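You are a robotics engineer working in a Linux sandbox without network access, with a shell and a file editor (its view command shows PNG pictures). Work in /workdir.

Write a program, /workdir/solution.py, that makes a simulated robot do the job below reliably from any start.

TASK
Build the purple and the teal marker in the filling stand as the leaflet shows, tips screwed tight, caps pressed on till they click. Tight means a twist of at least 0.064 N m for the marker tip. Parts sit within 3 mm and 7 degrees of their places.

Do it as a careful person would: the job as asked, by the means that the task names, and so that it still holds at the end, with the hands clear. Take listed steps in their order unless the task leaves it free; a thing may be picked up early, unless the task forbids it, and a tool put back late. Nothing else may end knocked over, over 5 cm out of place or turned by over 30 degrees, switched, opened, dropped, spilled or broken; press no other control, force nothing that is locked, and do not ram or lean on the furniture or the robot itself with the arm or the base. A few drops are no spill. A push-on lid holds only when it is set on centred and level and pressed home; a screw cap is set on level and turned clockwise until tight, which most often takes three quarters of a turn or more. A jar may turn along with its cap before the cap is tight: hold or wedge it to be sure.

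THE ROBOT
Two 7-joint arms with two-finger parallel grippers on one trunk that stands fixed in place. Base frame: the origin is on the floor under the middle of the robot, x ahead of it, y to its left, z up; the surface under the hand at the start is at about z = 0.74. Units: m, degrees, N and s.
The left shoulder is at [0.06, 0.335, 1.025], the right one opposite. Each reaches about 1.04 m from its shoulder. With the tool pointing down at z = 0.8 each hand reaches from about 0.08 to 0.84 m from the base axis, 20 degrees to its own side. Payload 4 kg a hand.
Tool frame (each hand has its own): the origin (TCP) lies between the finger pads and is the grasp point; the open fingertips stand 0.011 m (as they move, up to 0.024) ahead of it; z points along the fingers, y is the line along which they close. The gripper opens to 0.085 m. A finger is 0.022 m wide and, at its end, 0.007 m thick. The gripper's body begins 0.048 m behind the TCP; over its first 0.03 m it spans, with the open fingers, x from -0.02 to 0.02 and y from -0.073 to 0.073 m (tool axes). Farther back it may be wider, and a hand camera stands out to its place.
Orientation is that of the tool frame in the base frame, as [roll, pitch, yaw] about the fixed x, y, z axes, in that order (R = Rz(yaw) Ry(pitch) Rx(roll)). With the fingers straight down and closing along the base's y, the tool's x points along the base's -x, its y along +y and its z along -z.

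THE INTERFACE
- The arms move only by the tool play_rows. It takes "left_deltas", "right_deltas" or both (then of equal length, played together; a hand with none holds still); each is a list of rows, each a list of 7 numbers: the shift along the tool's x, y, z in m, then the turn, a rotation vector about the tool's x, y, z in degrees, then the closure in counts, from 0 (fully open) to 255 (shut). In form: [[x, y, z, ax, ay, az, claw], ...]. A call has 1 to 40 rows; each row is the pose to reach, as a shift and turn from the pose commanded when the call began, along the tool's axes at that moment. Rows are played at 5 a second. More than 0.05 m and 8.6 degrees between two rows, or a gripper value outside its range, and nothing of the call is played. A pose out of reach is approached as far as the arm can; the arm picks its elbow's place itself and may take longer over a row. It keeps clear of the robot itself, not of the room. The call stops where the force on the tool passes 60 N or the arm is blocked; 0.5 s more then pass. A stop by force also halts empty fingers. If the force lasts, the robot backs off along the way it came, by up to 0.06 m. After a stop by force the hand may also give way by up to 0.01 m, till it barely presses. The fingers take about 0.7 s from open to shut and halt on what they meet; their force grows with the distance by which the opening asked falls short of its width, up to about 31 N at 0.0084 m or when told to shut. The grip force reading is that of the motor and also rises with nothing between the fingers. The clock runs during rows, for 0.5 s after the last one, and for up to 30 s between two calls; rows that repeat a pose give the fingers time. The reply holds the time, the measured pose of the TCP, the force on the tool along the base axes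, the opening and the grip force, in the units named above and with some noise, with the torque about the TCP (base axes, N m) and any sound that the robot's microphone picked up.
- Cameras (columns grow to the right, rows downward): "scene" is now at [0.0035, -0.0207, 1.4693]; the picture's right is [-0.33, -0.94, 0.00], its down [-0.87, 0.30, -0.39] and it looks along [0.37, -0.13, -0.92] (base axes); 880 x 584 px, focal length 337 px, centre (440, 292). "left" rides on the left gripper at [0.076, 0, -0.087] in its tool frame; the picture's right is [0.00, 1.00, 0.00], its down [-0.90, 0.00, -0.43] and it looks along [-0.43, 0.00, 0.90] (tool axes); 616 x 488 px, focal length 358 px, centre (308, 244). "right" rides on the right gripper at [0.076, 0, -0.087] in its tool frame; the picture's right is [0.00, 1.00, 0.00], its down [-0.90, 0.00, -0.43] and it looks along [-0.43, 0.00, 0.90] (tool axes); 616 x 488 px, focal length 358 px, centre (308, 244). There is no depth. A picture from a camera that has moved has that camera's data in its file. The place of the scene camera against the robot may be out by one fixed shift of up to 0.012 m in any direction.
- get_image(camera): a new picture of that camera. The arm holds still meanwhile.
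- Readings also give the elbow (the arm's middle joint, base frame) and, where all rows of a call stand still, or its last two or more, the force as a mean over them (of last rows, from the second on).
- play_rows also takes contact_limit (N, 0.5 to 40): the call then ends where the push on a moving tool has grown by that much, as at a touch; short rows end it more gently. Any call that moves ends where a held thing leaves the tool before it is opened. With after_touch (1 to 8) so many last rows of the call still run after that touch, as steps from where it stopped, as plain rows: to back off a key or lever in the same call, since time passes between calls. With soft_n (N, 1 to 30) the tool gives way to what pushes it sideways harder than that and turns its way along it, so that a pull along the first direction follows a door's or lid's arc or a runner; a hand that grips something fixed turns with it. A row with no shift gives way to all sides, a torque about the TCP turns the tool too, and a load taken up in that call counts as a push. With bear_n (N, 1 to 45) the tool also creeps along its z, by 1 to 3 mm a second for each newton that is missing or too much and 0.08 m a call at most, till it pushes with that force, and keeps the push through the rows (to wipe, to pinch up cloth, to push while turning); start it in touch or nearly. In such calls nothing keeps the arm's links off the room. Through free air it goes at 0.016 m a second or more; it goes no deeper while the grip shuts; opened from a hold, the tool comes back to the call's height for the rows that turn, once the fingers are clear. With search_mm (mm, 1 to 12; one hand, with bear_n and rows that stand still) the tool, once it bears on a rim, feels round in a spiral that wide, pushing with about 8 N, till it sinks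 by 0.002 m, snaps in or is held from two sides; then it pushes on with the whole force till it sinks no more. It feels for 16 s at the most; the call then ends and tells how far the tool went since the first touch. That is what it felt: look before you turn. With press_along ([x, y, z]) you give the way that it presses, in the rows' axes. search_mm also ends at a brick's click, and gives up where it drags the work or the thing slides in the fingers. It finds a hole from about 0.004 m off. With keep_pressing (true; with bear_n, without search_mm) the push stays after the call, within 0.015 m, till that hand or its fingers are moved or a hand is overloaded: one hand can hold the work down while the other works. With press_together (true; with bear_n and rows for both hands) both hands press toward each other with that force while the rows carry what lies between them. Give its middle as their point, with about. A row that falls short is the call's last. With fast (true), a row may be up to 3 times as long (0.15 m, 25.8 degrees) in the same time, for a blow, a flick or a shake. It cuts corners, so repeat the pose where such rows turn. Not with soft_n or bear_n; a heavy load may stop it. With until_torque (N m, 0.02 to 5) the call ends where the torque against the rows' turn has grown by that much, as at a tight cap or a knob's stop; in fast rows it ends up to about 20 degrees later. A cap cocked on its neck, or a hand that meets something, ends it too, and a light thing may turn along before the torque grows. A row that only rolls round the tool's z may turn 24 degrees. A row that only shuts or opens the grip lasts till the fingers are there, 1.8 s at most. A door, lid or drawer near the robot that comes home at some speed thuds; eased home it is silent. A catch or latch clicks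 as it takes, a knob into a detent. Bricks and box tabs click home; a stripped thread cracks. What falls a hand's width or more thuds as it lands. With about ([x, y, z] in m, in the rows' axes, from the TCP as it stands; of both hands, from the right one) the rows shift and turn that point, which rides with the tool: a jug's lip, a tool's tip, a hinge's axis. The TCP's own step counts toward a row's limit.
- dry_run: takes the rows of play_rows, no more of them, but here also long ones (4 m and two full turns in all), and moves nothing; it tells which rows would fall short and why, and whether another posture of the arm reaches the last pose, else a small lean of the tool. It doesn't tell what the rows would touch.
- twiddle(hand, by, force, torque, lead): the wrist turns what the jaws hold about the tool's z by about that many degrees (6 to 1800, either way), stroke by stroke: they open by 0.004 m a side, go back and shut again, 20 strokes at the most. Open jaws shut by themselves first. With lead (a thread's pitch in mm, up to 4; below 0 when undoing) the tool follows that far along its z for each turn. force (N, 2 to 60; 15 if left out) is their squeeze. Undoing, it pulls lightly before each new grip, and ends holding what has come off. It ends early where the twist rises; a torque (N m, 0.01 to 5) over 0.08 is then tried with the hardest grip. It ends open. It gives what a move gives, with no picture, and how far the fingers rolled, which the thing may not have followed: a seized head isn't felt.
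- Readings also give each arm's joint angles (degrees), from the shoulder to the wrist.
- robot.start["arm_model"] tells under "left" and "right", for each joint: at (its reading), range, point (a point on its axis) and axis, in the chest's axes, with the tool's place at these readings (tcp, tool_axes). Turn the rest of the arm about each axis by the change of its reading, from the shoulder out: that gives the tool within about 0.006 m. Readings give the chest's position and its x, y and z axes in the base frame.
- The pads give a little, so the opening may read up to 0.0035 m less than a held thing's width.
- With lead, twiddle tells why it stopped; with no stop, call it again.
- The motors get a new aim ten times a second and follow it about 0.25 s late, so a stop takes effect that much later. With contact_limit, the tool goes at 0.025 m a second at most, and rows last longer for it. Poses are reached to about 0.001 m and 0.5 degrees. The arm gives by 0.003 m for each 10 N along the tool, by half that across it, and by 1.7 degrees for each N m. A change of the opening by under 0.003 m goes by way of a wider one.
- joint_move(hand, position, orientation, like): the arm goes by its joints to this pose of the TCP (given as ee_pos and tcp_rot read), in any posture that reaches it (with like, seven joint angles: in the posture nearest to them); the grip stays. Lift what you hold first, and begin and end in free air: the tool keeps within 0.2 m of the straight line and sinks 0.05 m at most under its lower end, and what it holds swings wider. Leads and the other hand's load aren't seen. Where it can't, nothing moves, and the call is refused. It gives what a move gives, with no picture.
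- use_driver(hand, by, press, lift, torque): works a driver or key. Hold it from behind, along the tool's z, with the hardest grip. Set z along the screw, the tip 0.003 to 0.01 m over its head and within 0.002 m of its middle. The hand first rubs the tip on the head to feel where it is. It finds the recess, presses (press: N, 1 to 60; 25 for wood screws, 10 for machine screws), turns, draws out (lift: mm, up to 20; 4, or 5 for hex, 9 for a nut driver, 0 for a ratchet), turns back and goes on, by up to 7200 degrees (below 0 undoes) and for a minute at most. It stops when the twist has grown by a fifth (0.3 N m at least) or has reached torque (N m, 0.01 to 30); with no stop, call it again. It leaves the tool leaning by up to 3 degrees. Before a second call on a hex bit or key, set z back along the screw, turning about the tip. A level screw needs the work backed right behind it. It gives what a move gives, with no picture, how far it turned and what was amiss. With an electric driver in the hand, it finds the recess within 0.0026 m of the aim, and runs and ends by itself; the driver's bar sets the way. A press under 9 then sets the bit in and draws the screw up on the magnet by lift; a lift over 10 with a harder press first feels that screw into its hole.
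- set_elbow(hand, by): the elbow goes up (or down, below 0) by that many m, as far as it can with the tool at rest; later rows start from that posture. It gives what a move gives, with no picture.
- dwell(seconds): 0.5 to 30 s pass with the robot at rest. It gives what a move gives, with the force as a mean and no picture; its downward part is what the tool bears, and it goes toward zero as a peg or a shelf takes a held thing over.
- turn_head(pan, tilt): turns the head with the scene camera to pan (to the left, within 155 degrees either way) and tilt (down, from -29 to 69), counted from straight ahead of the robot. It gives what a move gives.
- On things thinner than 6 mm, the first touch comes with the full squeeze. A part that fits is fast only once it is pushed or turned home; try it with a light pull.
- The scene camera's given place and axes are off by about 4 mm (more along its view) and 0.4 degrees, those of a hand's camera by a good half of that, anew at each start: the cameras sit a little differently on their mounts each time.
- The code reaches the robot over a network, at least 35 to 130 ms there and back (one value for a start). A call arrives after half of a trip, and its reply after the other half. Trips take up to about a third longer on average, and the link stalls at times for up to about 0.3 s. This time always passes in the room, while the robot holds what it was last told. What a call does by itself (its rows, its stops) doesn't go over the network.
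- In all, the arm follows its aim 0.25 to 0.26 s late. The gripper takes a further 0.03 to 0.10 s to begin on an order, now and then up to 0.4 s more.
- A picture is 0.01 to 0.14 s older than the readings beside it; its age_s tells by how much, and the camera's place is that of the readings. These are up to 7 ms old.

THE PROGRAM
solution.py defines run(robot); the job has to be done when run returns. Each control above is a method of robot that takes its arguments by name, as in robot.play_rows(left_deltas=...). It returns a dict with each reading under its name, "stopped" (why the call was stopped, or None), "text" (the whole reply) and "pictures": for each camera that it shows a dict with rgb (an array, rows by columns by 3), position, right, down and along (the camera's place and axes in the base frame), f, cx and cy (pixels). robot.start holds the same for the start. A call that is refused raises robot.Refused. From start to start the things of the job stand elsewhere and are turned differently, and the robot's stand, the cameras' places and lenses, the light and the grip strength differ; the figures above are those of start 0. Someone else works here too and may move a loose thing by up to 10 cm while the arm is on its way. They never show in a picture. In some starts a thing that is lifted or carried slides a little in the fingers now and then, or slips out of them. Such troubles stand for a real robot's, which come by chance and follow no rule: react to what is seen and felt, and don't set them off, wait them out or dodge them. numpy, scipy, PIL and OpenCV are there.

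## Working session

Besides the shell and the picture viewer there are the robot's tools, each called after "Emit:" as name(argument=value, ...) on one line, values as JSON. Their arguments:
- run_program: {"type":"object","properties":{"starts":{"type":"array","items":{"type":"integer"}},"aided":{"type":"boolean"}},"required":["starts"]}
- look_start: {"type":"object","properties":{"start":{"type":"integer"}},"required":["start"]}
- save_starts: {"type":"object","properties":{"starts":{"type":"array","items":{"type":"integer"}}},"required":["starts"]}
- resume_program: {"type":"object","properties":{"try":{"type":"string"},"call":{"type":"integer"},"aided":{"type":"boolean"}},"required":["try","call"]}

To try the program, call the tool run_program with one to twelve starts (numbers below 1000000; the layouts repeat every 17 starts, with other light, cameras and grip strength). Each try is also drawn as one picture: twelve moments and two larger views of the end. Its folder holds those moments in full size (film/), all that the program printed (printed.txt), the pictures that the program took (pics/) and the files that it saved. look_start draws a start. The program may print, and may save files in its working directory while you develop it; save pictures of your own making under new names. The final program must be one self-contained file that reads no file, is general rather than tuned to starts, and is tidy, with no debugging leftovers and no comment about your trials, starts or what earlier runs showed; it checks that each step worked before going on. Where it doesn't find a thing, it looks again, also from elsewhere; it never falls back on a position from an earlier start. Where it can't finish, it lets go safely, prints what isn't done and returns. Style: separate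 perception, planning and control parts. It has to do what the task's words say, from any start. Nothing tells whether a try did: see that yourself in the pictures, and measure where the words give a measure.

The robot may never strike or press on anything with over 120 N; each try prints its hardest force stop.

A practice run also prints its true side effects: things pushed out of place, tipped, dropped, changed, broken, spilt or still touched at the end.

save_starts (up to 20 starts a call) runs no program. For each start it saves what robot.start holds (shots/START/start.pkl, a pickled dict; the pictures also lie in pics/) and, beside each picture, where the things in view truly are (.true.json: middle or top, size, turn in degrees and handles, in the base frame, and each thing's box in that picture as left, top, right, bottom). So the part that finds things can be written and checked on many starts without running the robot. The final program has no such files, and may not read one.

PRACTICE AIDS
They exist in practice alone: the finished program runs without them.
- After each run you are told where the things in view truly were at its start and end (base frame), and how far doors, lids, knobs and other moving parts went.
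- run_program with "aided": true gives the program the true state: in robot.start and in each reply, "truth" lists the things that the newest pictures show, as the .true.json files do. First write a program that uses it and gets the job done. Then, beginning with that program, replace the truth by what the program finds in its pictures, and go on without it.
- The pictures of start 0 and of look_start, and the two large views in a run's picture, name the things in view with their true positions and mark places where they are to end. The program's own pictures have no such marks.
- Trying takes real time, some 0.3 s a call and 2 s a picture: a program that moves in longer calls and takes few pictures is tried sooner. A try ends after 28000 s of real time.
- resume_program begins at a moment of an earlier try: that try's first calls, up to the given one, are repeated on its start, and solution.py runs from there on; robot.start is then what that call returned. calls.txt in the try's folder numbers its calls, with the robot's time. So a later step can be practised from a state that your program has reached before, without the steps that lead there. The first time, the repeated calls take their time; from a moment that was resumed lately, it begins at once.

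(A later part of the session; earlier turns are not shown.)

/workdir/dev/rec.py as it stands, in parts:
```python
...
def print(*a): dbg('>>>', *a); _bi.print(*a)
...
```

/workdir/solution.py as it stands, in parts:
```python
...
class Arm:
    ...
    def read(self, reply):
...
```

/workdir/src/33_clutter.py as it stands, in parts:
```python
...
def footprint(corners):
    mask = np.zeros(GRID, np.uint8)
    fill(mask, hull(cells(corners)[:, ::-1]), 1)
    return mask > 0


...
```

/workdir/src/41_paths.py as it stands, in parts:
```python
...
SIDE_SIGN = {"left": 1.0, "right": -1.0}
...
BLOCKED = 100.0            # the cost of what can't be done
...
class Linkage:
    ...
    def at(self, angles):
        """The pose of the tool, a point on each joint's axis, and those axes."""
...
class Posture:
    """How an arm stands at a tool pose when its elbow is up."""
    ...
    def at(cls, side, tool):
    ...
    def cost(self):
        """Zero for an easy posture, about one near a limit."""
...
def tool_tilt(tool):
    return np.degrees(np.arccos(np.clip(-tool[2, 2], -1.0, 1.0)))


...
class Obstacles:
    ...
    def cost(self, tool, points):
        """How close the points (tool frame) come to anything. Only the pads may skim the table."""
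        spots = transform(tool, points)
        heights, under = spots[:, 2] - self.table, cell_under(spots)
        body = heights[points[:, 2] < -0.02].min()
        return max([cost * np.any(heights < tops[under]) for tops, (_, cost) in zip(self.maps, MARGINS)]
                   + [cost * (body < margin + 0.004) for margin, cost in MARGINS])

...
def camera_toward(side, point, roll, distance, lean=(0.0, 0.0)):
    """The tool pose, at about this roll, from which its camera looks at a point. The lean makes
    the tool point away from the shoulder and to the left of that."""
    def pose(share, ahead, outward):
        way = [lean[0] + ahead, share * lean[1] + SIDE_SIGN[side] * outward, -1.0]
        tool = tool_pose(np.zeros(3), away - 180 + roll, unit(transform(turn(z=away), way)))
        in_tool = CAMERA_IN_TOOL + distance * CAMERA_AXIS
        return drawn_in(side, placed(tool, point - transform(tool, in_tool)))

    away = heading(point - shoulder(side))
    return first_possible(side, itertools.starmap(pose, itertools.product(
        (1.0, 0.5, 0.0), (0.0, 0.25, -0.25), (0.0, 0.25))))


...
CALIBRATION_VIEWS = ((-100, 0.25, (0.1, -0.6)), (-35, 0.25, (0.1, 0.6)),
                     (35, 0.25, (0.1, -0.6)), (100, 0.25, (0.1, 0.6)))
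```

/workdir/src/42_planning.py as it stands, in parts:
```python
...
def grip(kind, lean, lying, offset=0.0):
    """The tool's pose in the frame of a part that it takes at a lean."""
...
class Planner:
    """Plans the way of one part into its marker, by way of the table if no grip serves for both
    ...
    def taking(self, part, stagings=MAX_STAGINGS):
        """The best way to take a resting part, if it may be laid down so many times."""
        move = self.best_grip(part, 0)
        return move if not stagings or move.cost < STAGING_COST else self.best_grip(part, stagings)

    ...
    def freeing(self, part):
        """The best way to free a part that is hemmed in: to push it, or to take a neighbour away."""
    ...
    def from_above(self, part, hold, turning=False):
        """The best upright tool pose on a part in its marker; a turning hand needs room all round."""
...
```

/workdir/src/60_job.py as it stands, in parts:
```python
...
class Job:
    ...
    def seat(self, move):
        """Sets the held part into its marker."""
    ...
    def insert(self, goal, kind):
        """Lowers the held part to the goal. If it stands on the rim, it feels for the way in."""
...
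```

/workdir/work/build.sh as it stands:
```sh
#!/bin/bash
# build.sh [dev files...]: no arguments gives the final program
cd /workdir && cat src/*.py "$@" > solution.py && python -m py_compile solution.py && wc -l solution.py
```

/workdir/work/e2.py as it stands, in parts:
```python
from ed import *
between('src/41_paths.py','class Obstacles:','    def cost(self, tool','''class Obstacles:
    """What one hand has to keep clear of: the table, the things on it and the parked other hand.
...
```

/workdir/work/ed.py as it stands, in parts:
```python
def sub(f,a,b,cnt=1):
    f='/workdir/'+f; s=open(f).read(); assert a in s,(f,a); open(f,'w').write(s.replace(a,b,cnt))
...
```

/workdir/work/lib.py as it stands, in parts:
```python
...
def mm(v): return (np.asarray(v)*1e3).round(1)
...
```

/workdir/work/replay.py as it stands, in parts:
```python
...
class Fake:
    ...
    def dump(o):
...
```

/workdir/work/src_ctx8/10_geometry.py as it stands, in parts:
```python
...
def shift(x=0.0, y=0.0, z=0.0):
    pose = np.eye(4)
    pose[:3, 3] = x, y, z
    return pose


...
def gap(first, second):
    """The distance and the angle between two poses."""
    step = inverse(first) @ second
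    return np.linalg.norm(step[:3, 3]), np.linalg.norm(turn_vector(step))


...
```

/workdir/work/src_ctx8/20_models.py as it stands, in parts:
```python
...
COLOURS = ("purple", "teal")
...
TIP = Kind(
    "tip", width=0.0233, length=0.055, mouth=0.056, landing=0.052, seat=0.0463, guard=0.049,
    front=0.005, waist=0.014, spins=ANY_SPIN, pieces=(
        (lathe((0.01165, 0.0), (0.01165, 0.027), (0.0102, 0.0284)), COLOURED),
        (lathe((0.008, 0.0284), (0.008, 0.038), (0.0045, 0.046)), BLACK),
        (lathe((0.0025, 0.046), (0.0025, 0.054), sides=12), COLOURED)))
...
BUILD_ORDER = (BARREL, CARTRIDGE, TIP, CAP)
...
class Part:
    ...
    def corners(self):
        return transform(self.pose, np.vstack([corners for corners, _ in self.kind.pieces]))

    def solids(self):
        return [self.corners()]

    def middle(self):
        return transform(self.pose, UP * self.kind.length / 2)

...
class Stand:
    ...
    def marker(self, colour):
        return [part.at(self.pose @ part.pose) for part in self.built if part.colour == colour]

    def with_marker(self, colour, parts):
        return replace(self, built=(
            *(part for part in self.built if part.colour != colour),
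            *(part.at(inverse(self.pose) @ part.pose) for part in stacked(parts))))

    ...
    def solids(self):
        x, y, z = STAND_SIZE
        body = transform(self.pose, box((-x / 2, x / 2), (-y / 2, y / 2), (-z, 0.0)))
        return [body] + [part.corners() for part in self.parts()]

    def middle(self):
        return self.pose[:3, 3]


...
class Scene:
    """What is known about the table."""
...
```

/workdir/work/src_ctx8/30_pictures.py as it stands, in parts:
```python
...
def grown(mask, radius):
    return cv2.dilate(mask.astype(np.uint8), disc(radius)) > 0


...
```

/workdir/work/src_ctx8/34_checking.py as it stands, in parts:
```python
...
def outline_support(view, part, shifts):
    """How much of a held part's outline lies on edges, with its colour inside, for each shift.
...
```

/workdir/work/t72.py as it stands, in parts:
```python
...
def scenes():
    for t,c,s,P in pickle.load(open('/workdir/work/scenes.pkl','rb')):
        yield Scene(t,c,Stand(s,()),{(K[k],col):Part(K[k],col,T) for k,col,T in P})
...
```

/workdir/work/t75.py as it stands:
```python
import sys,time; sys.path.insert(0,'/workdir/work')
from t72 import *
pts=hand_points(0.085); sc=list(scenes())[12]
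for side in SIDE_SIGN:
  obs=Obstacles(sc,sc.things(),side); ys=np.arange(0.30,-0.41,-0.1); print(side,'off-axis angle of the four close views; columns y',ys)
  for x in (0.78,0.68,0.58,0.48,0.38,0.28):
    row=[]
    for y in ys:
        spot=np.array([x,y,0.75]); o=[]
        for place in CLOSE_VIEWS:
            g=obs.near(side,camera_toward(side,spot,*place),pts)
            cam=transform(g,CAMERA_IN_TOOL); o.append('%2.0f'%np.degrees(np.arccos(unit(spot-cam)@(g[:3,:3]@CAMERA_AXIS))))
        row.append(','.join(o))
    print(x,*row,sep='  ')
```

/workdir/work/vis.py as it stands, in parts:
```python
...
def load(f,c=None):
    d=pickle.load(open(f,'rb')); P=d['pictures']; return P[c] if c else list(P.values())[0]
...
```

```bash
cd /workdir && cat > work/t76.py <<'EOF'
import sys,time; sys.path.insert(0,'/workdir/work')
from t72 import *
out=[]
for n,sc in enumerate(scenes()):
    for side in SIDE_SIGN:
        for place in CALIBRATION_VIEWS: out.append(((n,side,'cal',place[0]),camera_toward(side,sc.stand.middle(),*place)))
        for kind in BUILD_ORDER:
            for c in COLOURS:
                for roll in (45,-45): out.append(((n,side,kind.name,c,roll),camera_toward(side,sc.stand.seat(kind,c).middle(),roll,0.20)))
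if sys.argv[1]=='save': pickle.dump(out,open('/tmp/v.pkl','wb'))
else:
    for (k,a),(_,b) in zip(pickle.load(open('/tmp/v.pkl','rb')),out):
        if gap(a,b)[0]>1e-4: print(k,mm(a[:3,3]),'tilt %.0f c %.0f'%(tool_tilt(a),Posture.at(k[1],a).cost()),'->',mm(b[:3,3]),'tilt %.0f c %.0f'%(tool_tilt(b),Posture.at(k[1],b).cost()))
EOF
python work/t76.py save; python - <<'EOF'
import sys; sys.path.insert(0,'/workdir/work')
from ed import *
sub('src/41_paths.py','(1.0, 0.5, 0.0), (0.0, 0.25, -0.25), (0.0, 0.25))))','(1.0, 0.5, 0.0), (0.0, 0.25, -0.25, 0.5, 0.75), (0.0, 0.25))))')
EOF
python work/t76.py cmp; python work/t75.py; python work/t72.py | grep "^13\|NONE"
```

```text
(7, 'right', 'cal', 35) [541.3 121.3 906.9] tilt 18 c 0 -> [485.6 109.  886.8] tilt 40 c 0
(12, 'right', 'cal', 35) [475.3 143.3 907.1] tilt 18 c 0 -> [421.  125.9 887. ] tilt 40 c 1
(13, 'left', 'cal', -35) [ 512.4 -207.3  888.8] tilt 31 c 100 -> [ 563.1 -274.8  901. ] tilt 34 c 1
(13, 'left', 'cal', 35) [ 576.6 -146.5  888.8] tilt 31 c 100 -> [ 666.9 -186.2  886.8] tilt 40 c 1
(13, 'left', 'barrel', 'purple', 45) [ 544.9 -164.4  884. ] tilt 0 c 100 -> [ 644.3 -266.4  877.4] tilt 27 c 1
(13, 'left', 'barrel', 'purple', -45) [ 536.6 -172.3  884. ] tilt 0 c 100 -> [ 633.9 -276.3  877.4] tilt 27 c 1
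(13, 'left', 'barrel', 'teal', 45) [ 540.8 -168.8  884. ] tilt 0 c 100 -> [ 584.2 -213.8  877.4] tilt 27 c 0
(13, 'left', 'barrel', 'teal', -45) [ 531.7 -177.4  884. ] tilt 0 c 100 -> [ 573.7 -223.6  877.4] tilt 27 c 0
(13, 'left', 'cartridge', 'purple', 45) [ 544.9 -164.4  897. ] tilt 0 c 100 -> [ 644.3 -266.4  890.4] tilt 27 c 1
(13, 'left', 'cartridge', 'purple', -45) [ 536.6 -172.3  897. ] tilt 0 c 100 -> [ 633.9 -276.3  890.4] tilt 27 c 1
(13, 'left', 'cartridge', 'teal', 45) [ 540.8 -168.8  897. ] tilt 0 c 100 -> [ 584.2 -213.8  890.4] tilt 27 c 0
(13, 'left', 'cartridge', 'teal', -45) [ 531.7 -177.4  897. ] tilt 0 c 100 -> [ 573.7 -223.6  890.4] tilt 27 c 0
(13, 'left', 'tip', 'purple', 45) [ 534.4 -153.6  944.8] tilt 0 c 100 -> [ 634.  -255.6  930.4] tilt 37 c 0
(13, 'left', 'tip', 'purple', -45) [ 526.3 -161.3  944.8] tilt 0 c 100 -> [ 623.6 -265.5  930.4] tilt 37 c 0
(13, 'left', 'tip', 'teal', 45) [ 530.4 -158.   944.8] tilt 0 c 100 -> [ 584.2 -213.8  938.2] tilt 27 c 0
(13, 'left', 'tip', 'teal', -45) [ 521.5 -166.4  944.8] tilt 0 c 100 -> [ 573.7 -223.6  938.2] tilt 27 c 0
(13, 'left', 'cap', 'purple', 45) [ 530.9 -150.1  962. ] tilt 0 c 100 -> [ 634.  -255.6  947.6] tilt 37 c 0
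(13, 'left', 'cap', 'purple', -45) [ 522.9 -157.7  962. ] tilt 0 c 100 -> [ 623.6 -265.5  947.6] tilt 37 c 0
(13, 'left', 'cap', 'teal', 45) [ 523.5 -150.8  962. ] tilt 0 c 100 -> [ 584.2 -213.8  955.4] tilt 27 c 0
(13, 'left', 'cap', 'teal', -45) [ 514.7 -159.   962. ] tilt 0 c 100 -> [ 573.7 -223.6  955.4] tilt 27 c 0
left off-axis angle of the four close views; columns y [ 0.3  0.2  0.1 -0.  -0.1 -0.2 -0.3 -0.4]
0.78   4, 4,11,12   4, 4,12,11   4, 4, 4, 4   4, 4, 4, 4   7, 5, 5, 7   7, 3, 3, 7  11,81,81,11  30,88,88,30
0.68   4, 3,11,11   4, 3, 3,11   4, 3, 3, 4   4, 4, 2, 4   4, 4, 4, 4   7, 5, 5, 7   7, 5, 5, 7  13,81,81,11
0.58   4, 4,27,12   4, 4, 4,12   4, 4, 4, 4   4, 3, 3, 4   4, 3, 3, 4   4, 4, 4, 4  28, 4, 5, 7  26,79,73, 7
0.48   4, 4,27,10   4, 4, 4, 4   4, 4, 4, 4   4, 4, 4, 4   4, 3, 3, 4  10,22, 3, 4  22,22, 4, 4  14,60, 5, 2
0.38   7, 4,22,10   4, 4, 4,12   4, 4, 4, 4   4, 4, 4, 4   4,12, 4, 4  22,21, 3, 4  19,16, 5, 4  14,53, 3,10
0.28   7, 4,18, 4   3, 4, 4, 3   3, 4, 4, 3   3, 4, 4, 4   3,11, 4, 4  11, 9,21, 4  17,32, 8, 9  17,48,47,17
right off-axis angle of the four close views; columns y [ 0.3  0.2  0.1 -0.  -0.1 -0.2 -0.3 -0.4]
0.78  11,81,81,11   7, 3, 3, 7   7, 5, 5, 7   4, 4, 4, 4   4, 4, 4, 4   4, 4, 4, 4   3, 2, 4, 4  11,11, 4, 4
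0.68   7, 5, 5, 7   7, 5, 5, 7   4, 4, 4, 4   4, 2, 4, 4   4, 3, 3, 4   4, 3, 3, 4   3, 2, 3, 4  11,11, 3, 4
0.58   7, 5, 4,28   4, 4, 4, 4   4, 3, 3, 4   4, 3, 3, 4   4, 4, 4, 4   4, 4, 4, 4  12, 4, 4, 4  22,21, 4, 4
0.48   4, 4,22,22   4, 3,22,10   4, 3, 3, 4   4, 4, 4, 4   4, 4, 4, 4  21, 4, 4, 4  10, 4, 4, 4  21,21, 4,18
0.38   4, 5,16,19   4, 3,21,22   4, 4,12, 4   4, 4, 4, 4   4, 4, 4, 4  22, 4, 4, 4  21,19, 4, 7  27,16,12, 4
0.28   9,13,32,17   4,21, 9,11   4, 4,11, 3   4, 4, 4, 3   3, 4, 4, 3  12, 4, 4, 3  22,21, 4, 7  17,13,17, 2
13 | left | [ 633.3 -270.7] | ok d0 c1.2 o0 | ok d40 c0.1 o0 | ok d8 c0.7 o0 | ok d0 c1.2 o0
13 | right | [ 633.3 -270.7] | ok d0 c0.7 o0 | ok d0 c0.0 o0 | ok d0 c0.0 o0 | ok d0 c1.1 o0
```

```bash
cd /workdir; cat runs/0{17,18,26,31,32,33,35,37}_*/printed.txt | sed 's/^[a-z]* //' | cut -c1-60 | sort | uniq -c | sort -rn | head -40; sed -n 60,116p src/10_geometry.py; cat src/20_models.py
```

```text
     52 barrel: it slipped out of the fingers
     50 Both markers are built.
     49 tip: it slipped out of the fingers
     47 cap: it slipped out of the fingers
     42 cartridge: it slipped out of the fingers
     12 barrel: it is not where it was
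     11 barrel: the left arm has no way there
     10 barrel: there is no room for the hand
      9 barrel: the stand is not where it was
      6 cartridge: the right arm stopped short (None)
      6 cap: there is no room for the hand
      4 cartridge: the stand is not where it was
      4 barrel: the right arm has no way there
      4 barrel: it is not on its marker
      3 cap: it is not where it was
      3 barrel: something has been moved
      2 tip: it is not where it was
      2 barrel: the right arm stopped short (stopped in row 3 (right
      2 barrel: the right arm stopped short (None)
      2 Not done: purple barrel, teal barrel, purple cartridge, teal
      2 Not done: purple barrel, purple cartridge, teal cartridge, p
      1 cap: the stand is not where it was
      1 barrel: the right arm stopped short (stopped in row 6 (right
      1 barrel: the right arm stopped short (stopped in row 5 (right
      1 barrel: the right arm stopped short (stopped in row 13 (righ
      1 Not done: teal cap.
      1 Not done: teal barrel, teal cartridge, teal tip, teal cap.
      1 Not done: purple barrel, purple cartridge, purple tip, purpl


def inverse(pose):
    result = np.eye(4)
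    result[:3, :3] = pose[:3, :3].T
    result[:3, 3] = -pose[:3, 3] @ pose[:3, :3]
    return result


def transform(pose, points):
    return np.asarray(points) @ pose[:3, :3].T + pose[:3, 3]


def placed(pose, position):
    """The same orientation at another position."""
    result = pose.copy()
    result[:3, 3] = position
    return result


def raised(pose, height):
    return shift(z=height) @ pose


def turn_vector(pose):
    return Rotation.from_matrix(pose[:3, :3]).as_rotvec(degrees=True)


def gap(first, second):
    """The distance and the angle between two poses."""
    step = inverse(first) @ second
    return np.linalg.norm(step[:3, 3]), np.linalg.norm(turn_vector(step))


def blend(first, second, share):
    step = inverse(first) @ second
    return first @ shift(*step[:3, 3] * share) @ turn(*turn_vector(step) * share)


def heading(vector):
    return np.degrees(np.arctan2(vector[1], vector[0]))


def box(xs, ys, zs):
    return np.array(list(itertools.product(xs, ys, zs)), float)


def lathe(*profile, sides=32):
    """The corners of a body of revolution about z, from (radius, height) pairs."""
    angles = np.arange(sides) * 2 * np.pi / sides
    return np.array([[r * np.cos(a), r * np.sin(a), z] for r, z in profile for a in angles])


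def lattice(xs, ys, zs, spacing):
    """Points that fill a box."""
    ticks = [np.linspace(a, b, int(np.ceil(abs(b - a) / spacing)) + 1) for a, b in (xs, ys, zs)]
    return np.stack(np.meshgrid(*ticks), -1).reshape(-1, 3)


# ======================================================================================
# Models of the things and of the hand
# ======================================================================================

COLOURS = ("purple", "teal")
COLOURED, WHITE, BLACK, HIDDEN = 1, 2, 3, 4    # the shades of the pieces that things are made of
NOMINAL_TABLE = 0.74


def other_colour(colour):
    return COLOURS[1 - COLOURS.index(colour)]


@dataclass(frozen=True, eq=False)
class Kind:
    """A kind of part. Its frame lies in the middle of its foot, with z along its axis.
    Heights in the marker count from the stand's top."""
    name: str
    width: float
    length: float
    mouth: float       # height of the rim that its foot has to pass
    landing: float     # height of its foot where it comes to rest when set in
    seat: float        # height of its foot in the finished marker
    guard: float       # how low the fingertips may go there
    front: float       # how near to its foot the fingers take it
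    waist: float       # where they take it only to lay it elsewhere
    spins: tuple       # turns about its axis that make no difference
    pieces: tuple      # convex pieces: (corners, shade)


ANY_SPIN = tuple(range(0, 360, 15))
BARREL = Kind(
    "barrel", width=0.021, length=0.086, mouth=0.0, landing=-0.030, seat=-0.030, guard=0.003,
    front=0.036, waist=0.040, spins=(0, 90, 180, 270), pieces=(
        (np.vstack([box((-half, half), (-half, half), (z,)) for half, z in
                    ((0.0093, 0.0), (0.0105, 0.0012), (0.0104, 0.0757))]), COLOURED),
        (lathe((0.0084, 0.0757), (0.0084, 0.085), (0.0077, 0.086)), COLOURED)))
CARTRIDGE = Kind(
    "cartridge", width=0.012, length=0.088, mouth=0.056, landing=-0.018, seat=-0.018, guard=0.059,
    front=0.062, waist=0.044, spins=ANY_SPIN, pieces=(
        (lathe((0.0043, 0.0), (0.00605, 0.0017), (0.00605, 0.008)), WHITE),
        (lathe((0.00605, 0.008), (0.00605, 0.080)), COLOURED),
        (lathe((0.00605, 0.080), (0.00605, 0.0863), (0.0043, 0.088)), WHITE)))
TIP = Kind(
    "tip", width=0.0233, length=0.055, mouth=0.056, landing=0.052, seat=0.0463, guard=0.049,
    front=0.005, waist=0.014, spins=ANY_SPIN, pieces=(
        (lathe((0.01165, 0.0), (0.01165, 0.027), (0.0102, 0.0284)), COLOURED),
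        (lathe((0.008, 0.0284), (0.008, 0.038), (0.0045, 0.046)), BLACK),
        (lathe((0.0025, 0.046), (0.0025, 0.054), sides=12), COLOURED)))
CAP = Kind(
    "cap", width=0.0226, length=0.033, mouth=0.082, landing=0.0745, seat=0.0745, guard=0.076,
    front=0.007, waist=0.016, spins=ANY_SPIN, pieces=(
        (lathe((0.0113, 0.0), (0.0113, 0.0318)), COLOURED),
        (lathe((0.0113, 0.0318), (0.0103, 0.033)), COLOURED)))
THREAD_PITCH = 0.002
BUILD_ORDER = (BARREL, CARTRIDGE, TIP, CAP)

# The stand's frame lies in the middle of its top, with x from the purple to the teal socket.
STAND_SIZE = (0.150, 0.075, 0.038)
SOCKET_X = {"purple": -0.040, "teal": 0.040}
PATCHES = {colour: box((x - 0.016, x + 0.016), (-0.034, -0.017), (0.0004,))
           for colour, x in SOCKET_X.items()}
BLOCK_HEIGHT = 0.028
BLOCK_FLOOR = 0.006
LEAFLET_SLOPE = 1.5


@dataclass(frozen=True, eq=False)
class Piece:
    """A convex piece of a thing, in the base frame."""
    corners: np.ndarray
    colour: str                 # of the marker that it belongs to
    shade: int
    buried: float = -np.inf     # the height at which it disappears in a hole


@dataclass(frozen=True, eq=False)
class Part:
    kind: Kind
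    colour: str
    pose: np.ndarray
    bare: tuple = (0.0, 1.0)    # the stretch of its axis that no other thing covers
    doubtful: bool = False      # whether it needs a closer look before it is taken

    def __str__(self):
        return f"{self.colour} {self.kind.name}"

    @property
    def key(self):
        return self.kind, self.colour

    def at(self, pose):
        return replace(self, pose=pose)

    def pieces(self):
        """The pieces that show."""
        pieces = []
        buried = self.pose[2, 3] + self.bare[0] if self.bare[0] else -np.inf
        for corners, shade in self.kind.pieces:
            heights = np.minimum(np.maximum(corners[:, 2], self.bare[0]), self.bare[1])
            if np.ptp(heights) > 0.001:
                pieces.append(Piece(transform(self.pose, np.c_[corners[:, :2], heights]),
                                    self.colour, shade, buried))
        return pieces

    def corners(self):
        return transform(self.pose, np.vstack([corners for corners, _ in self.kind.pieces]))

    def solids(self):
        return [self.corners()]

    def middle(self):
        return transform(self.pose, UP * self.kind.length / 2)

    def axis(self):
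        """Points along its axis."""
        return transform(self.pose, lattice((0.0, 0.0), (0.0, 0.0), (0.0, self.kind.length), 0.005))

    def body(self):
        """The middle of its largest coloured piece."""
        corners = next(piece.corners for piece in self.pieces() if piece.shade == COLOURED)
        return (corners.min(0) + corners.max(0)) / 2

    def lying(self):
        return abs(self.pose[2, 2]) < 0.7


def stacked(parts):
    """The parts of a marker, each cut down to what shows of it."""
    result = []
    for index, part in enumerate(parts):
        sunk = part.kind.mouth - part.kind.seat if part.kind in (BARREL, CARTRIDGE) else 0.0
        covers = [(inverse(part.pose) @ above.pose)[2, 3]
                  for above in parts[index + 1:] if above.kind in (TIP, CAP)]
        result.append(replace(part, bare=(sunk, min(covers, default=1.0))))
    return result


@dataclass(frozen=True, eq=False)
class Stand:
    pose: np.ndarray
    built: tuple = ()           # the parts that stand in it, with poses in its own frame

    def at(self, pose):
        return replace(self, pose=pose)

    def marker(self, colour):
        return [part.at(self.pose @ part.pose) for part in self.built if part.colour == colour]

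    def with_marker(self, colour, parts):
        return replace(self, built=(
            *(part for part in self.built if part.colour != colour),
            *(part.at(inverse(self.pose) @ part.pose) for part in stacked(parts))))

    def seat(self, kind, colour):
        """A part as it sits in the finished marker."""
        barrel = self.marker(colour)[:1] if kind is not BARREL else []
        base = barrel[0].pose if barrel else self.pose @ shift(x=SOCKET_X[colour], z=BARREL.seat)
        return Part(kind, colour, base @ shift(z=kind.seat - BARREL.seat))

    def encloses(self, points):
        """Whether any of the points lies inside its body."""
        local = transform(inverse(self.pose), points) + UP * STAND_SIZE[2] / 2
        return bool(np.any(np.all(np.abs(local) < np.divide(STAND_SIZE, 2) - 0.002, axis=1)))

    def height_of(self, part):
        return part.pose[2, 3] - self.pose[2, 3]

    def parts(self):
        return [part for colour in COLOURS for part in self.marker(colour)]

    def pieces(self):
        return ([Piece(transform(self.pose, PATCHES[colour]), colour, COLOURED) for colour in COLOURS]
                + [piece for part in self.parts() for piece in part.pieces()])

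    def solids(self):
        x, y, z = STAND_SIZE
        body = transform(self.pose, box((-x / 2, x / 2), (-y / 2, y / 2), (-z, 0.0)))
        return [body] + [part.corners() for part in self.parts()]

    def middle(self):
        return self.pose[:3, 3]


@dataclass
class Scene:
    """What is known about the table."""
    table: float
    clutter: np.ndarray         # how high unknown things may stand over the table
    stand: Stand | None
    loose: dict                 # the parts that lie about, by (kind, colour)

    def things(self, without=None):
        stands = [self.stand] if self.stand else []
        return stands + [part for key, part in self.loose.items() if key != without]


FULL_OPENING = 0.0853
PAD_HALF_WIDTH = 0.011
CAMERA_IN_TOOL = np.array([0.076, 0.0, -0.087])
CAMERA_AXIS = np.array([-0.431, 0.0, 0.902])
WRIST_BEHIND_TCP = 0.31


def fingertip_reach(opening):
    """How far the fingertips stand ahead of the TCP."""
    return np.sqrt(0.0575 ** 2 - (opening / 2 - 0.0057) ** 2) - 0.033


def finger_boxes(opening):
    """The pads and their links, as (x, y, z) ranges in the tool frame."""
    tip, inner = fingertip_reach(opening), opening / 2
    one_side = [((-0.011, 0.011), (inner, inner + 0.007), (tip - 0.018, tip)),
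                ((-0.011, 0.011), (inner, inner + 0.013), (tip - 0.038, tip - 0.018)),
                ((-0.019, 0.019), (inner, inner + 0.021), (tip - 0.046, tip - 0.037)),
                ((-0.019, 0.019), (inner, inner + 0.033), (-0.048, tip - 0.045)),
                ((-0.020, 0.020), (0.006, 0.073), (-0.078, -0.048))]
    return one_side + [(xs, (-ys[1], -ys[0]), zs) for xs, ys, zs in one_side]


def fingertips(opening):
    """The front corners of the pads, in the tool frame."""
    return box((-PAD_HALF_WIDTH, PAD_HALF_WIDTH), (-opening / 2, opening / 2),
               (fingertip_reach(opening),))


HAND_BODY = np.vstack([
    lattice((-0.038, 0.038), (-0.066, 0.066), (-0.100, -0.076), 0.012),
    lattice((0.055, 0.097), (-0.020, 0.020), (-0.108, -0.066), 0.010),
    lattice((-0.078, -0.035), (-0.022, 0.022), (-0.125, -0.085), 0.012),
    lattice((0.040, 0.088), (-0.048, 0.048), (-0.178, -0.132), 0.016),
    lathe(*[(0.047, -z) for z in np.arange(0.10, 0.37, 0.02)], sides=16)])


def hand_points(opening):
    """Points all over the hand and the wrist, in the tool frame."""
    fingers = [lattice(*ranges, 0.006 if ranges[0][1] < 0.015 else 0.011)
               for ranges in finger_boxes(opening)]
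    return np.vstack(fingers + [HAND_BODY])
```

```bash
cd /workdir && cat src/30_pictures.py; sed -n 110,240p src/31_fitting.py; cat src/34_checking.py
```

```text
# ======================================================================================
# Perception: pictures
# ======================================================================================

TABLE_CHROMA = np.array([0.09, 0.0])    # what the table is white-balanced to
COLOUR_THRESHOLD = 0.28


def chroma(rgb):
    """Green against magenta and red against blue, whatever the brightness."""
    r, g, b = np.moveaxis(np.log(rgb + 6), -1, 0)
    return np.stack([g - (r + b) / 2, r - b], -1)


def colour_score(rgb, colour):
    """About 0.6 on a part of that colour and under 0.2 on anything else."""
    r, g, b = np.moveaxis(rgb, -1, 0)
    if colour == "teal":
        excess = np.minimum(g, 1.1 * b) - r
    else:
        excess = 1.1 * (np.minimum(b, 1.6 * r) - g - np.maximum(r - b, 0))
    return excess / (np.maximum(np.maximum(r, g), b) + 10)


def hull(pixels):
    return cv2.convexHull(pixels.astype(np.float32))[:, 0]


def fill(image, polygon, value):
    cv2.fillConvexPoly(image, np.round(polygon * 16).astype(np.int32), value, shift=4)


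def disc(radius):
    return cv2.getStructuringElement(cv2.MORPH_ELLIPSE, (2 * radius + 1,) * 2)


def grown(mask, radius):
    return cv2.dilate(mask.astype(np.uint8), disc(radius)) > 0


def outside_by(polygon, pixels):
    """How far each pixel lies outside a convex polygon; below zero inside."""
    sides = np.roll(polygon, -1, 0) - polygon
    normals = np.c_[sides[:, 1], -sides[:, 0]] / (np.linalg.norm(sides, axis=1)[:, None] + 1e-9)
    return (pixels @ normals.T - np.sum(normals * polygon, 1)).max(1)


class Camera:
    """What is learnt about a hand camera: its colour cast and how it sits on its mount."""

    def __init__(self, picture, tool):
        pose = shift(*picture["position"])
        pose[:3, :3] = np.column_stack([picture[axis] for axis in ("right", "down", "along")])
        self.mount = inverse(tool) @ pose
        self.mount[:3, :3] = Rotation.from_matrix(self.mount[:3, :3]).as_matrix()
        self.gains = np.ones(3, np.float32)
        self.edge_bias = 0.3
        self.calibrated = False
        view = View(picture, self, tool)
        pixels = view.project(lattice((0.25, 0.75), (-0.4, 0.4), (NOMINAL_TABLE,) * 2, 0.01))
        upper = view.contains(pixels) & (pixels[:, 1] < view.centre[1] + 40)
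        green, red = np.median(chroma(view.sample(pixels[None, upper])[0]), 0) - TABLE_CHROMA
        self.gains = np.exp([-red / 2, -green, red / 2]).astype(np.float32)


class View:
    """One picture, with the pose, the opening and the load of the hand that took it."""

    def __init__(self, picture, camera, tool, opening=FULL_OPENING, load=None):
        self.camera, self.tool, self.opening, self.load = camera, tool, opening, load
        self.rgb = np.asarray(picture["rgb"], np.float32) * camera.gains
        self.size = np.array(self.rgb.shape[1::-1])
        self.focal = picture["f"]
        self.centre = np.array([picture["cx"], picture["cy"]]) - 0.5

    @property
    def pose(self):
        return self.tool @ self.camera.mount

    def holds(self, thing):
        return bool(self.load) and isinstance(thing, Part) and thing.key == self.load.key

    def distance(self, point):
        return np.linalg.norm(point - self.pose[:3, 3])

    def project(self, points):
        local = transform(inverse(self.pose), points)
        return self.centre + self.focal * local[..., :2] / np.maximum(local[..., 2:], 0.02)

    def at_height(self, pixel, height):
        """Where the ray through a pixel meets a level plane."""
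        ray = self.pose[:3, :3] @ np.append((pixel - self.centre) / self.focal, 1.0)
        return self.pose[:3, 3] + ray * (height - self.pose[2, 3]) / min(ray[2], -0.05)

    def contains(self, pixels, margin=3):
        return np.all((pixels >= margin) & (pixels <= self.size - 1 - margin), axis=-1)

    def shows(self, pixels, margin=3):
        """Whether each pixel lies in the picture and clear of the hand."""
        hand = self.sample(pixels[None], self.fingers.view(np.uint8))[0]
        return self.contains(pixels, margin) & (hand == 0)

    def sample(self, pixels, image=None):
        pixels = pixels.astype(np.float32)
        return cv2.remap(self.rgb if image is None else image, pixels[..., 0], pixels[..., 1],
                         cv2.INTER_LINEAR, borderMode=cv2.BORDER_REPLICATE)

    @cached_property
    def fingers(self):
        """The pixels that the hand and its load may cover."""
        solids = [box(*ranges) for ranges in finger_boxes(self.opening)]
        if self.load:
            solids += self.load.solids()
        mask = np.zeros(self.rgb.shape[:2], np.uint8)
        for corners in solids:
            fill(mask, hull(self.project(transform(self.tool, corners))), 1)
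        return grown(mask, 6)

    @cached_property
    def colours(self):
        smooth = cv2.GaussianBlur(self.rgb, (0, 0), 0.7)
        return {colour: colour_score(smooth, colour) > COLOUR_THRESHOLD for colour in COLOURS}

    @cached_property
    def contours(self):
        """For each pixel, a vector of length up to one that tells how clear an edge runs through
        it. Its angle is twice that of the edge's normal."""
        smooth = cv2.GaussianBlur(self.rgb, (0, 0), 0.8)
        slopes = (cv2.Sobel(smooth, -1, 1, 0) + 1j * cv2.Sobel(smooth, -1, 0, 1)) / (smooth + 40)
        doubled = np.sum(slopes ** 2, -1) / (np.sum(np.abs(slopes) ** 2, -1) + 0.8 ** 2)
        return np.dstack([doubled.real, doubled.imag]).astype(np.float32)

    @cached_property
    def tint(self):
        return chroma(cv2.GaussianBlur(self.rgb, (0, 0), 1.2)) - TABLE_CHROMA

    @cached_property
    def table(self):
        """The pixels that show bare table."""
        other = np.any(np.abs(self.tint) > (0.04, 0.28), axis=-1) | self.fingers
        return grown(~grown(other, 4), 4)

    @cached_property
    def dark(self):
        """The pixels that are clearly darker than the table."""
        brightness = self.rgb.sum(-1)
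        return brightness < 0.8 * np.median(brightness[self.table | ~self.table.any()])

    @cached_property
    def wood(self):
        """The pixels that show a wooden block or board."""
        other = (self.tint[..., 1] < 0.35) | (self.tint[..., 0] > 0.1) | self.fingers
        return grown(~grown(other, 4), 4)

class Edges:
    """The edges of some things in one view, paired with points of their models."""

    def __init__(self, view, things, others, reach, sharp):
        self.view, self.sharp, self.expected, self.groups = view, sharp, 0, []
        for piece, points, normals in outlines(view, things, others, sharp):
            pixels = view.project(points)
            offsets, found = (find_contours(view, pixels, normals, reach) if sharp
                              else find_edges(view, pixels, normals, piece.colour, reach))
            self.expected += len(points)
            self.groups.append((things.index(piece.thing),
                                transform(inverse(piece.thing.pose), points[found]),
                                (pixels + offsets[:, None] * normals)[found], normals[found]))

    def errors(self, things):
        return np.concatenate([np.zeros(0)] + [
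            np.sum((self.view.project(transform(things[index].pose, points)) - pixels) * normals, 1)
            for index, points, pixels, normals in self.groups
        ]) - (0.0 if self.sharp else self.view.camera.edge_bias)


@dataclass(eq=False)
class Fit:
    things: list
    matched: np.ndarray     # for each view, how many edge points lie on the fitted outline
    expected: np.ndarray    # and how many should

    @property
    def thing(self):
        return self.things[-1]

    def share(self):
        return self.matched.sum() / max(self.expected.sum(), 30)

    def good(self):
        return self.share() >= 0.42 and np.all(self.matched + 10 >= 0.25 * self.expected)


def fit_edges(model, count, views, others=(), reaches=(8, 4, 2), sharp=(), start=0.0):
    """Fits model(values) -> things to the views. The values count in standard deviations.
    Each round looks so many pixels far: first for where the colour ends, then for sharp edges."""
    def residuals(trial):
        things = model(trial)
        errors = np.concatenate([edge.errors(things) for edge in edges])
        return np.r_[np.sign(errors) * slack * np.sqrt(np.log1p((errors / slack) ** 2)), trial]

    values = np.zeros(count) + start
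    for index, reach in enumerate((*reaches, *sharp)):
        edges = [Edges(view, model(values), others, reach, index >= len(reaches)) for view in views]
        slack = reach / 4
        values = least_squares(residuals, values, method="lm", max_nfev=30 * count, ftol=1e-4).x
    things = model(values)
    matched = [np.sum(np.abs(edge.errors(things)) < 0.7 * reach) for edge in edges]
    return Fit(things, np.array(matched), np.array([edge.expected for edge in edges]))


def nudge(frame, values, spread):
    """A small motion along and about the axes of a frame, as a motion in the base frame."""
    amounts = values * np.array(spread)
    return frame @ shift(*amounts[:3]) @ turn(*amounts[3:]) @ inverse(frame)


def refine(thing, views, others, spread, frame=None, **options):
    """Fits one thing. The spread tells how far it may be off along and about the frame's axes."""
    frame = shift(*thing.middle()) if frame is None else frame
    return fit_edges(lambda values: [thing.at(nudge(frame, values, spread) @ thing.pose)],
                     6, views, others, **options)


ON_THE_LEVEL = (0.01, 0.01, 0.0, 0.0, 0.0, 10.0)


def refine_resting(part, views, others, **options):
    """Fits a part that stays on its floor. An upright round one has no turn to be seen."""
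    turns = part.lying() or part.kind is BARREL
    return refine(part, views, others, (*ON_THE_LEVEL[:5], ON_THE_LEVEL[5] * turns), **options)


class Overlap:
    """How well one view shows a thing's pieces of a colour where they should be."""

    def __init__(self, view, thing, colour, others=()):
        pieces = silhouettes(view, [thing, *others])
        own = [piece for piece in pieces if piece.thing is thing and piece.colour == colour]
        pixels = np.vstack([piece.polygon for piece in own])
        low = np.maximum(pixels.min(0).astype(int) - 8, 0)
        high = np.minimum(pixels.max(0).astype(int) + 10, view.size)
        self.area = self.score = self.filled = self.on_table = 0.0
        self.seen = False
        if np.any(high - low < 10):
            return
        window = np.s_[low[1]:high[1], low[0]:high[0]]
        labels = np.zeros((high - low)[::-1], np.uint8)
        explained = np.zeros_like(labels)
        for piece in pieces:
            if piece in own:
                fill(labels, piece.polygon - low, piece.shade)
            elif piece.near(low, high):
                fill(labels, piece.polygon - low, HIDDEN)
                fill(explained, piece.polygon - low, int(piece.coloured and piece.colour == colour))
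        labels[(explained > 0) & (labels == COLOURED)] = HIDDEN
        labels[view.fingers[window]] = HIDDEN
        inside, white, black, hidden = (labels == shade for shade in (COLOURED, WHITE, BLACK, HIDDEN))
        body = inside | white | black
        self.area = inside.sum()
        whole = max(cv2.contourArea(piece.polygon.astype(np.float32)) for piece in own)
        self.seen = body.sum() > max(0.4 * whole, 60)
        if not self.seen:
            return
        coloured, table = view.colours[colour][window], view.table[window]
        around = grown(body, 8) & ~body
        hits = np.sum(inside & coloured) + np.sum((white | black & view.dark[window]) & ~coloured & ~table)
        self.filled = hits / body.sum()
        self.score = hits / (body.sum() + np.sum(coloured & around & ~grown(hidden, 2)))
        self.on_table = np.mean(table[around])
        self.centroid = np.argwhere(inside if inside.any() else body).mean(0)[::-1] + low


def agreement(thing, colour, views, others=()):
    """The overlap score over all views that see the thing, from 0 to 1, with the worst quarter
    left out (something may stand in front). It takes two views."""
    overlaps = [Overlap(view, thing, colour, others) for view in views]
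    scores = sorted(overlap.score for overlap in overlaps if overlap.seen)
    return np.mean(scores[len(scores) // 4:]) if len(scores) > 1 else 0.0


def calibrate(camera, stand, views, others, known_height):
    """Finds how the camera sits on its mount from views of the stand's two patches."""
    def model(values):
        camera.mount = start @ nudge(np.eye(4), values[6:12], (0.003,) * 3 + (0.3,) * 3)


# ======================================================================================
# Perception: keeping track of the things
# ======================================================================================

# A thing is sought by its colour first or, since a glancing view shows little of that, by edges alone.
FAR_OR_NEAR = (dict(reaches=(12, 6, 3), sharp=(3, 2)), dict(reaches=(), sharp=(4, 3, 2)))
HARDLY_MOVED = (0.0004, 0.0004, 0.0, 0.0, 0.0, 0.4)
SOCKET_PLAY = 0.0005


def is_missing(thing, colour, view, others):
    """Whether a view shows that a thing is not in its place. A glancing one can't."""
    overlap = Overlap(view, thing, colour, others)
    steep = unit(view.pose[:3, 3] - thing.middle())[2] > 0.45
    return steep and overlap.seen and overlap.filled < 0.3


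def is_hidden(part, view, scene):
    """Whether the stand or an unknown thing hides much of a part from a view."""
    def hidden(point):
        ray = point + np.arange(0.008, 0.08, 0.003)[:, None] * unit(view.pose[:3, 3] - point)
        return scene.stand.encloses(ray) or np.any(ray[:, 2] < scene.table + scene.clutter[cell_under(ray)])

    return np.mean([hidden(point) for point in part.axis()]) > 0.4


def scene_changed(scene, view, near):
    """Whether a view shows that a thing has left its place or come close to a point."""
    if any(is_missing(scene.stand, colour, view, scene.loose.values()) for colour in COLOURS) or any(
            is_missing(part, part.colour, view, scene.things(key)) and not is_hidden(part, view, scene)
            for key, part in scene.loose.items()):
        return True
    known = covered(view, scene.things(), 8)
    for colour in COLOURS:
        for middle, area, _ in blobs(view, colour, ignored=known):
            spot = view.at_height(middle, scene.table + 0.015)
            size = area * (view.distance(spot) / view.focal) ** 2
            if (size > 0.01 ** 2 and np.linalg.norm((spot - near)[:2]) < 0.15
                    and scene.clutter[cell_under(spot)] == 0):
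                return True
    return False


def track_resting(part, views, others):
    """The exact pose of a loose part. None if the last view doesn't show it near its place."""
    fit = max((refine_resting(part, views, others, **rounds) for rounds in FAR_OR_NEAR), key=Fit.share)
    overlap = Overlap(views[-1], fit.thing, part.colour, others)
    there = overlap.score > 0.7 or fit.good() and (overlap.filled > 0.25 or not overlap.seen)
    return fit.thing if there else None


def between_pads(held):
    """A part's pose in the tool frame once the pads have centred it and turned it square."""
    axis = unit(held.pose[:3, 2] * [1, 0, 1])
    across = np.array([0.0, np.copysign(1.0, held.pose[1, 1]), 0.0])
    pose = np.eye(4)
    pose[:3, :3] = np.column_stack([cross(across, axis), across, axis])
    return Part(*held.key, placed(pose, held.middle() * [1, 0, 1] - axis * held.kind.length / 2))


def outline_support(view, part, shifts):
    """How much of a held part's outline lies on edges, with its colour inside, for each shift.
    Each end counts as much as the two sides."""
    pieces, points, normals = zip(*outlines(view, [part], (), sharp=True))
    coloured = np.repeat([piece.coloured for piece in pieces], [len(own) for own in points])
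    pixels, normals = view.project(np.vstack(points) + shifts[:, None]), np.vstack(normals)
    edges, doubled = view.sample(pixels, view.contours), (normals @ (1, 1j)) ** 2
    clear = np.maximum(edges[..., 0] * doubled.real + edges[..., 1] * doubled.imag, 0)
    inside, outside = (view.sample(pixels + reach * normals, view.colours[part.colour].view(np.uint8))
                       for reach in (-3, 3))
    facing = 1 + np.round(0.9 * normals[:, 1]).astype(int)
    return (clear + 0.3 * coloured * (1.0 * inside - outside)) @ (1 / np.bincount(facing)[facing]) / 3


def displacement(first, second):
    """How far the corners of a part lie apart in two poses, on average."""
    return np.linalg.norm(first.corners() - second.corners(), axis=1).mean()


def track_held(view):
    """The pose of the hand's load in the tool frame. It can slide and turn between the pads; the
    less it has to have moved to fit the view, the better. None if it is not seen there."""
    pads = view.tool @ shift(z=0.012)
    part = view.load.at(view.tool @ view.load.pose)

    def moved(amounts):
        return part.at(nudge(pads, amounts, 1.0) @ part.pose)

    def merit(trial):
        slide = 1000 * displacement(part, trial)
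        return outline_support(view, trial, np.zeros((1, 3)))[0] - 0.1 * np.log1p(slide) - 0.01 * slide

    def fitted(amounts):
        play = 0.0003 + displacement(part, moved(amounts)) / 4
        spread = np.array([play, 0.0003, play, 0.2, 1000 * play, 0.2])
        return refine(part, [view], (), spread, frame=pads, reaches=(), sharp=(3, 2, 1.5),
                      start=amounts / spread)

    shifts = lattice((-0.012, 0.012), (0.0, 0.0), (-0.012, 0.018), 0.0006)
    guesses = []
    for angle in range(-30, 31, 2):
        supports = outline_support(view, moved(np.r_[0, 0, 0, 0, angle, 0]), shifts @ pads[:3, :3].T)
        guesses.append(np.r_[shifts[np.argmax(supports)], 0, angle, 0])
    guesses.sort(key=lambda amounts: -merit(moved(amounts)))
    fits = [fitted(amounts) for amounts in (np.zeros(6), *guesses[:6])]
    best = max((fit for fit in fits if fit.share() >= 0.4), default=None,
               key=lambda fit: merit(fit.thing) + fit.share() / 2 + 0.05 * (fit is fits[0]))
    return best and part.at(inverse(view.tool) @ best.thing.pose)


def visibility(view, stand, colour):
    """How many points of outline a view can show of the stand; those of one marker count double."""
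    return sum(len(points) * (1 + (piece.colour == colour))
               for piece, points, _ in outlines(view, [stand], (), sharp=False))


def fit_marker(stand, colour, views, others, top_spread=0.0):
    """Fits the stand, the play of one marker in its socket, and the height of its top part.
    Returns the stand and the fit."""
    def model(spread, values):
        motion = nudge(shift(*stand.middle()), values[:6], spread)
        play = shift(*SOCKET_PLAY * np.tanh(values[6:8]))
        parts = [part.at(play @ motion @ placed(part.pose, [*socket[:2], part.pose[2, 3]]))
                 for part in stand.marker(colour)]
        parts[-1:] = [part.at(raised(part.pose, values[8] * top_spread)) for part in parts[-1:]]
        return [rest.at(motion @ rest.pose), *stacked(parts)]

    rest, socket = stand.with_marker(colour, []), stand.seat(BARREL, colour).pose[:3, 3]
    far, near = (fit_edges(partial(model, spread), 9, views, others, **rounds)
                 for spread, rounds in zip((ON_THE_LEVEL, HARDLY_MOVED), FAR_OR_NEAR))
    fit = far if far.share() > near.share() + 0.03 else near
    return fit.things[0].with_marker(colour, fit.things[1:]), fit


def measure_top(stand, colour, views, others):
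    """The stand with the top part of one marker at the height where the views show it.
    None if that part is not on the marker."""
    def lifted(height):
        *below, top = stand.marker(colour)
        pose = raised(stand.seat(top.kind, colour).pose, height)
        return stand.with_marker(colour, [*below, top.at(pose)])

    def score(trial):
        return agreement(trial, colour, views, others)

    guess = max(map(lifted, np.arange(0.0, 0.021, 0.002)), key=score)
    stand, fit = fit_marker(guess, colour, views, others, top_spread=0.003)
    below = stand.marker(colour)[:-1]
    without = score(stand.with_marker(colour, below)) if below else 0.0
    return stand if fit.good() and score(stand) > max(without, 0.6) else None


def find_on_marker(key, views, scene):
    """The stand with a part that has dropped into its place. None if it has not."""
    kind, colour = key
    stand = scene.stand.with_marker(colour, [*scene.stand.marker(colour), scene.stand.seat(kind, colour)])
    return measure_top(stand, colour, views, scene.loose.values())
```

```bash
cd /workdir && python - <<'EOF'
import glob,re,numpy as np
for f in sorted(glob.glob('runs/0[123][0-9]_*/log.txt')):
    P=[np.array([float(x) for x in m.split(',')[:2]]) for m in re.findall(r'\* find_stand \([^)]*\) \(array\(\[([^\]]*)\]',open(f).read())]
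    if P and max(np.linalg.norm(p-P[0]) for p in P)>6: print(f,P[0],P[-1])
EOF
grep -l "stand is not where" runs/*/printed.txt; work/build.sh; awk 'length>110' solution.py | wc -l; python work/unused.py; python -m pyflakes solution.py 2>&1 | head -5; grep -n -i "start [0-9]\|trial\b\|debug\|run 0" solution.py | head
```

```text
runs/017_start10/log.txt [495.8  50.6] [491.   45.7]
runs/017_start13/log.txt [ 846.4 -180.2] [ 846.6 -179.3]
runs/018_start13/log.txt [ 639.1 -270.7] [ 679.9 -303.2]
runs/025_start12/log.txt [508.  94.] [504.6  86.8]
runs/028_start9/log.txt [435.1  97.8] [440.7  95. ]
runs/032_start13/log.txt [ 640.3 -270.9] [ 632.3 -271.2]
runs/037_start13/log.txt [ 640.3 -271. ] [ 633.2 -270.9]
runs/015_start1/printed.txt
runs/016_start3/printed.txt
runs/016_start5/printed.txt
runs/017_start10/printed.txt
runs/017_start12/printed.txt
runs/017_start13/printed.txt
runs/017_start9/printed.txt
runs/018_start13/printed.txt
2376 solution.py
0
unused def run
python3.13: No module named pyflakes
664:    def residuals(trial):
665:        things = model(trial)
667:        return np.r_[np.sign(errors) * slack * np.sqrt(np.log1p((errors / slack) ** 2)), trial]
1124:    def merit(trial):
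1125:        slide = 1000 * displacement(part, trial)
1126:        return outline_support(view, trial, np.zeros((1, 3)))[0] - 0.1 * np.log1p(slide) - 0.01 * slide
1178:    def score(trial):
1179:        return agreement(trial, colour, views, others)
```

```bash
cd /workdir && sed -i 's/\btrial\b/guess/g' src/31_fitting.py && sed -i 's/\btrial\b/candidate/g' src/34_checking.py && python - <<'EOF'
import sys; sys.path.insert(0,'/workdir/work')
from ed import *
sub('src/34_checking.py','''        return outline_support(view, candidate, np.zeros((1, 3)))[0] - 0.1 * np.log1p(slide) - 0.01 * slide''','''        support = outline_support(view, candidate, np.zeros((1, 3)))[0]
        return support - 0.1 * np.log1p(slide) - 0.01 * slide''')
EOF
grep -n "guess" src/31_fitting.py; cat > work/t77.py <<'EOF'
import sys,time; sys.path.insert(0,'/workdir/work')
from t72 import *
cv2.setNumThreads(1)
for n,sc0 in enumerate(scenes()):
    if n%2!=int(sys.argv[1]): continue
    for way in range(0,360,45):
      for d in (0.10,0.06):
        sc=Scene(sc0.table,sc0.clutter,sc0.stand.at(shift(d*np.cos(np.radians(way)),d*np.sin(np.radians(way)))@sc0.stand.pose),dict(sc0.loose))
        f=grown(footprint(sc.stand.solids()[0]),2)
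        if sc.clutter[f].max()>0 or any((f&footprint(p.corners())).any() for p in sc.loose.values()): continue
        out=[]; worst=0
        for kind in BUILD_ORDER:
            todo=[(kind,c) for c in COLOURS if (kind,c) in sc.loose]
            while todo:
                costs=[Planner(sc,k,'right').taking(sc.loose[k]).cost for k in todo]; k=todo.pop(int(np.argmin(costs))); c=min(costs); worst=max(worst,min(c,100))
                if c>=BLOCKED: out.append('%s %s take X, free %.0f'%(k[1],kind.name,Planner(sc,k,'right').freeing(sc.loose[k]).cost))
                sc.loose.pop(k); sc.stand=sc.stand.with_marker(k[1],[*sc.stand.marker(k[1]),sc.stand.seat(*k)])
                if kind is TIP and Planner(sc,k,'right').from_above(sc.stand.marker(k[1])[-1],grip(TIP,0,False),turning=True).cost>=BLOCKED: out.append('%s screw X'%k[1])
        print(n,way,d,mm(sc.stand.middle())[:2],'worst %.0f'%worst,*out,flush=True)
        break
EOF
export OMP_NUM_THREADS=1 OPENBLAS_NUM_THREADS=1; (timeout 560 python work/t77.py 0 > /tmp/s0.txt &  timeout 560 python work/t77.py 1 > /tmp/s1.txt; wait); cat /tmp/s0.txt /tmp/s1.txt | wc -l; grep -h "X" /tmp/s0.txt /tmp/s1.txt; tail -qn1 /tmp/s0.txt /tmp/s1.txt
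```

```text
152:    def residuals(guess):
153:        things = model(guess)
155:        return np.r_[np.sign(errors) * slack * np.sqrt(np.log1p((errors / slack) ** 2)), guess]
60
11 0 0.06 [560.5  57.9] worst 100 teal barrel take X, free 14
13 270 0.1 [ 633.3 -370.7] worst 16 purple screw X
16 315 0.06 [569.1  17.7] worst 14
15 225 0.1 [364.7 -18.7] worst 14
```

```bash
cd /workdir && work/build.sh && awk 'length>110' solution.py | wc -l && grep -c "dbg\|_Rec\|SCATTER\|truth\|open(" solution.py; md5sum solution.py; cp solution.py work/final_candidate_1.py
```

```text
2377 solution.py
0
0
e53f20a283a5a9247ce44bbdab0e7dd4  solution.py
```

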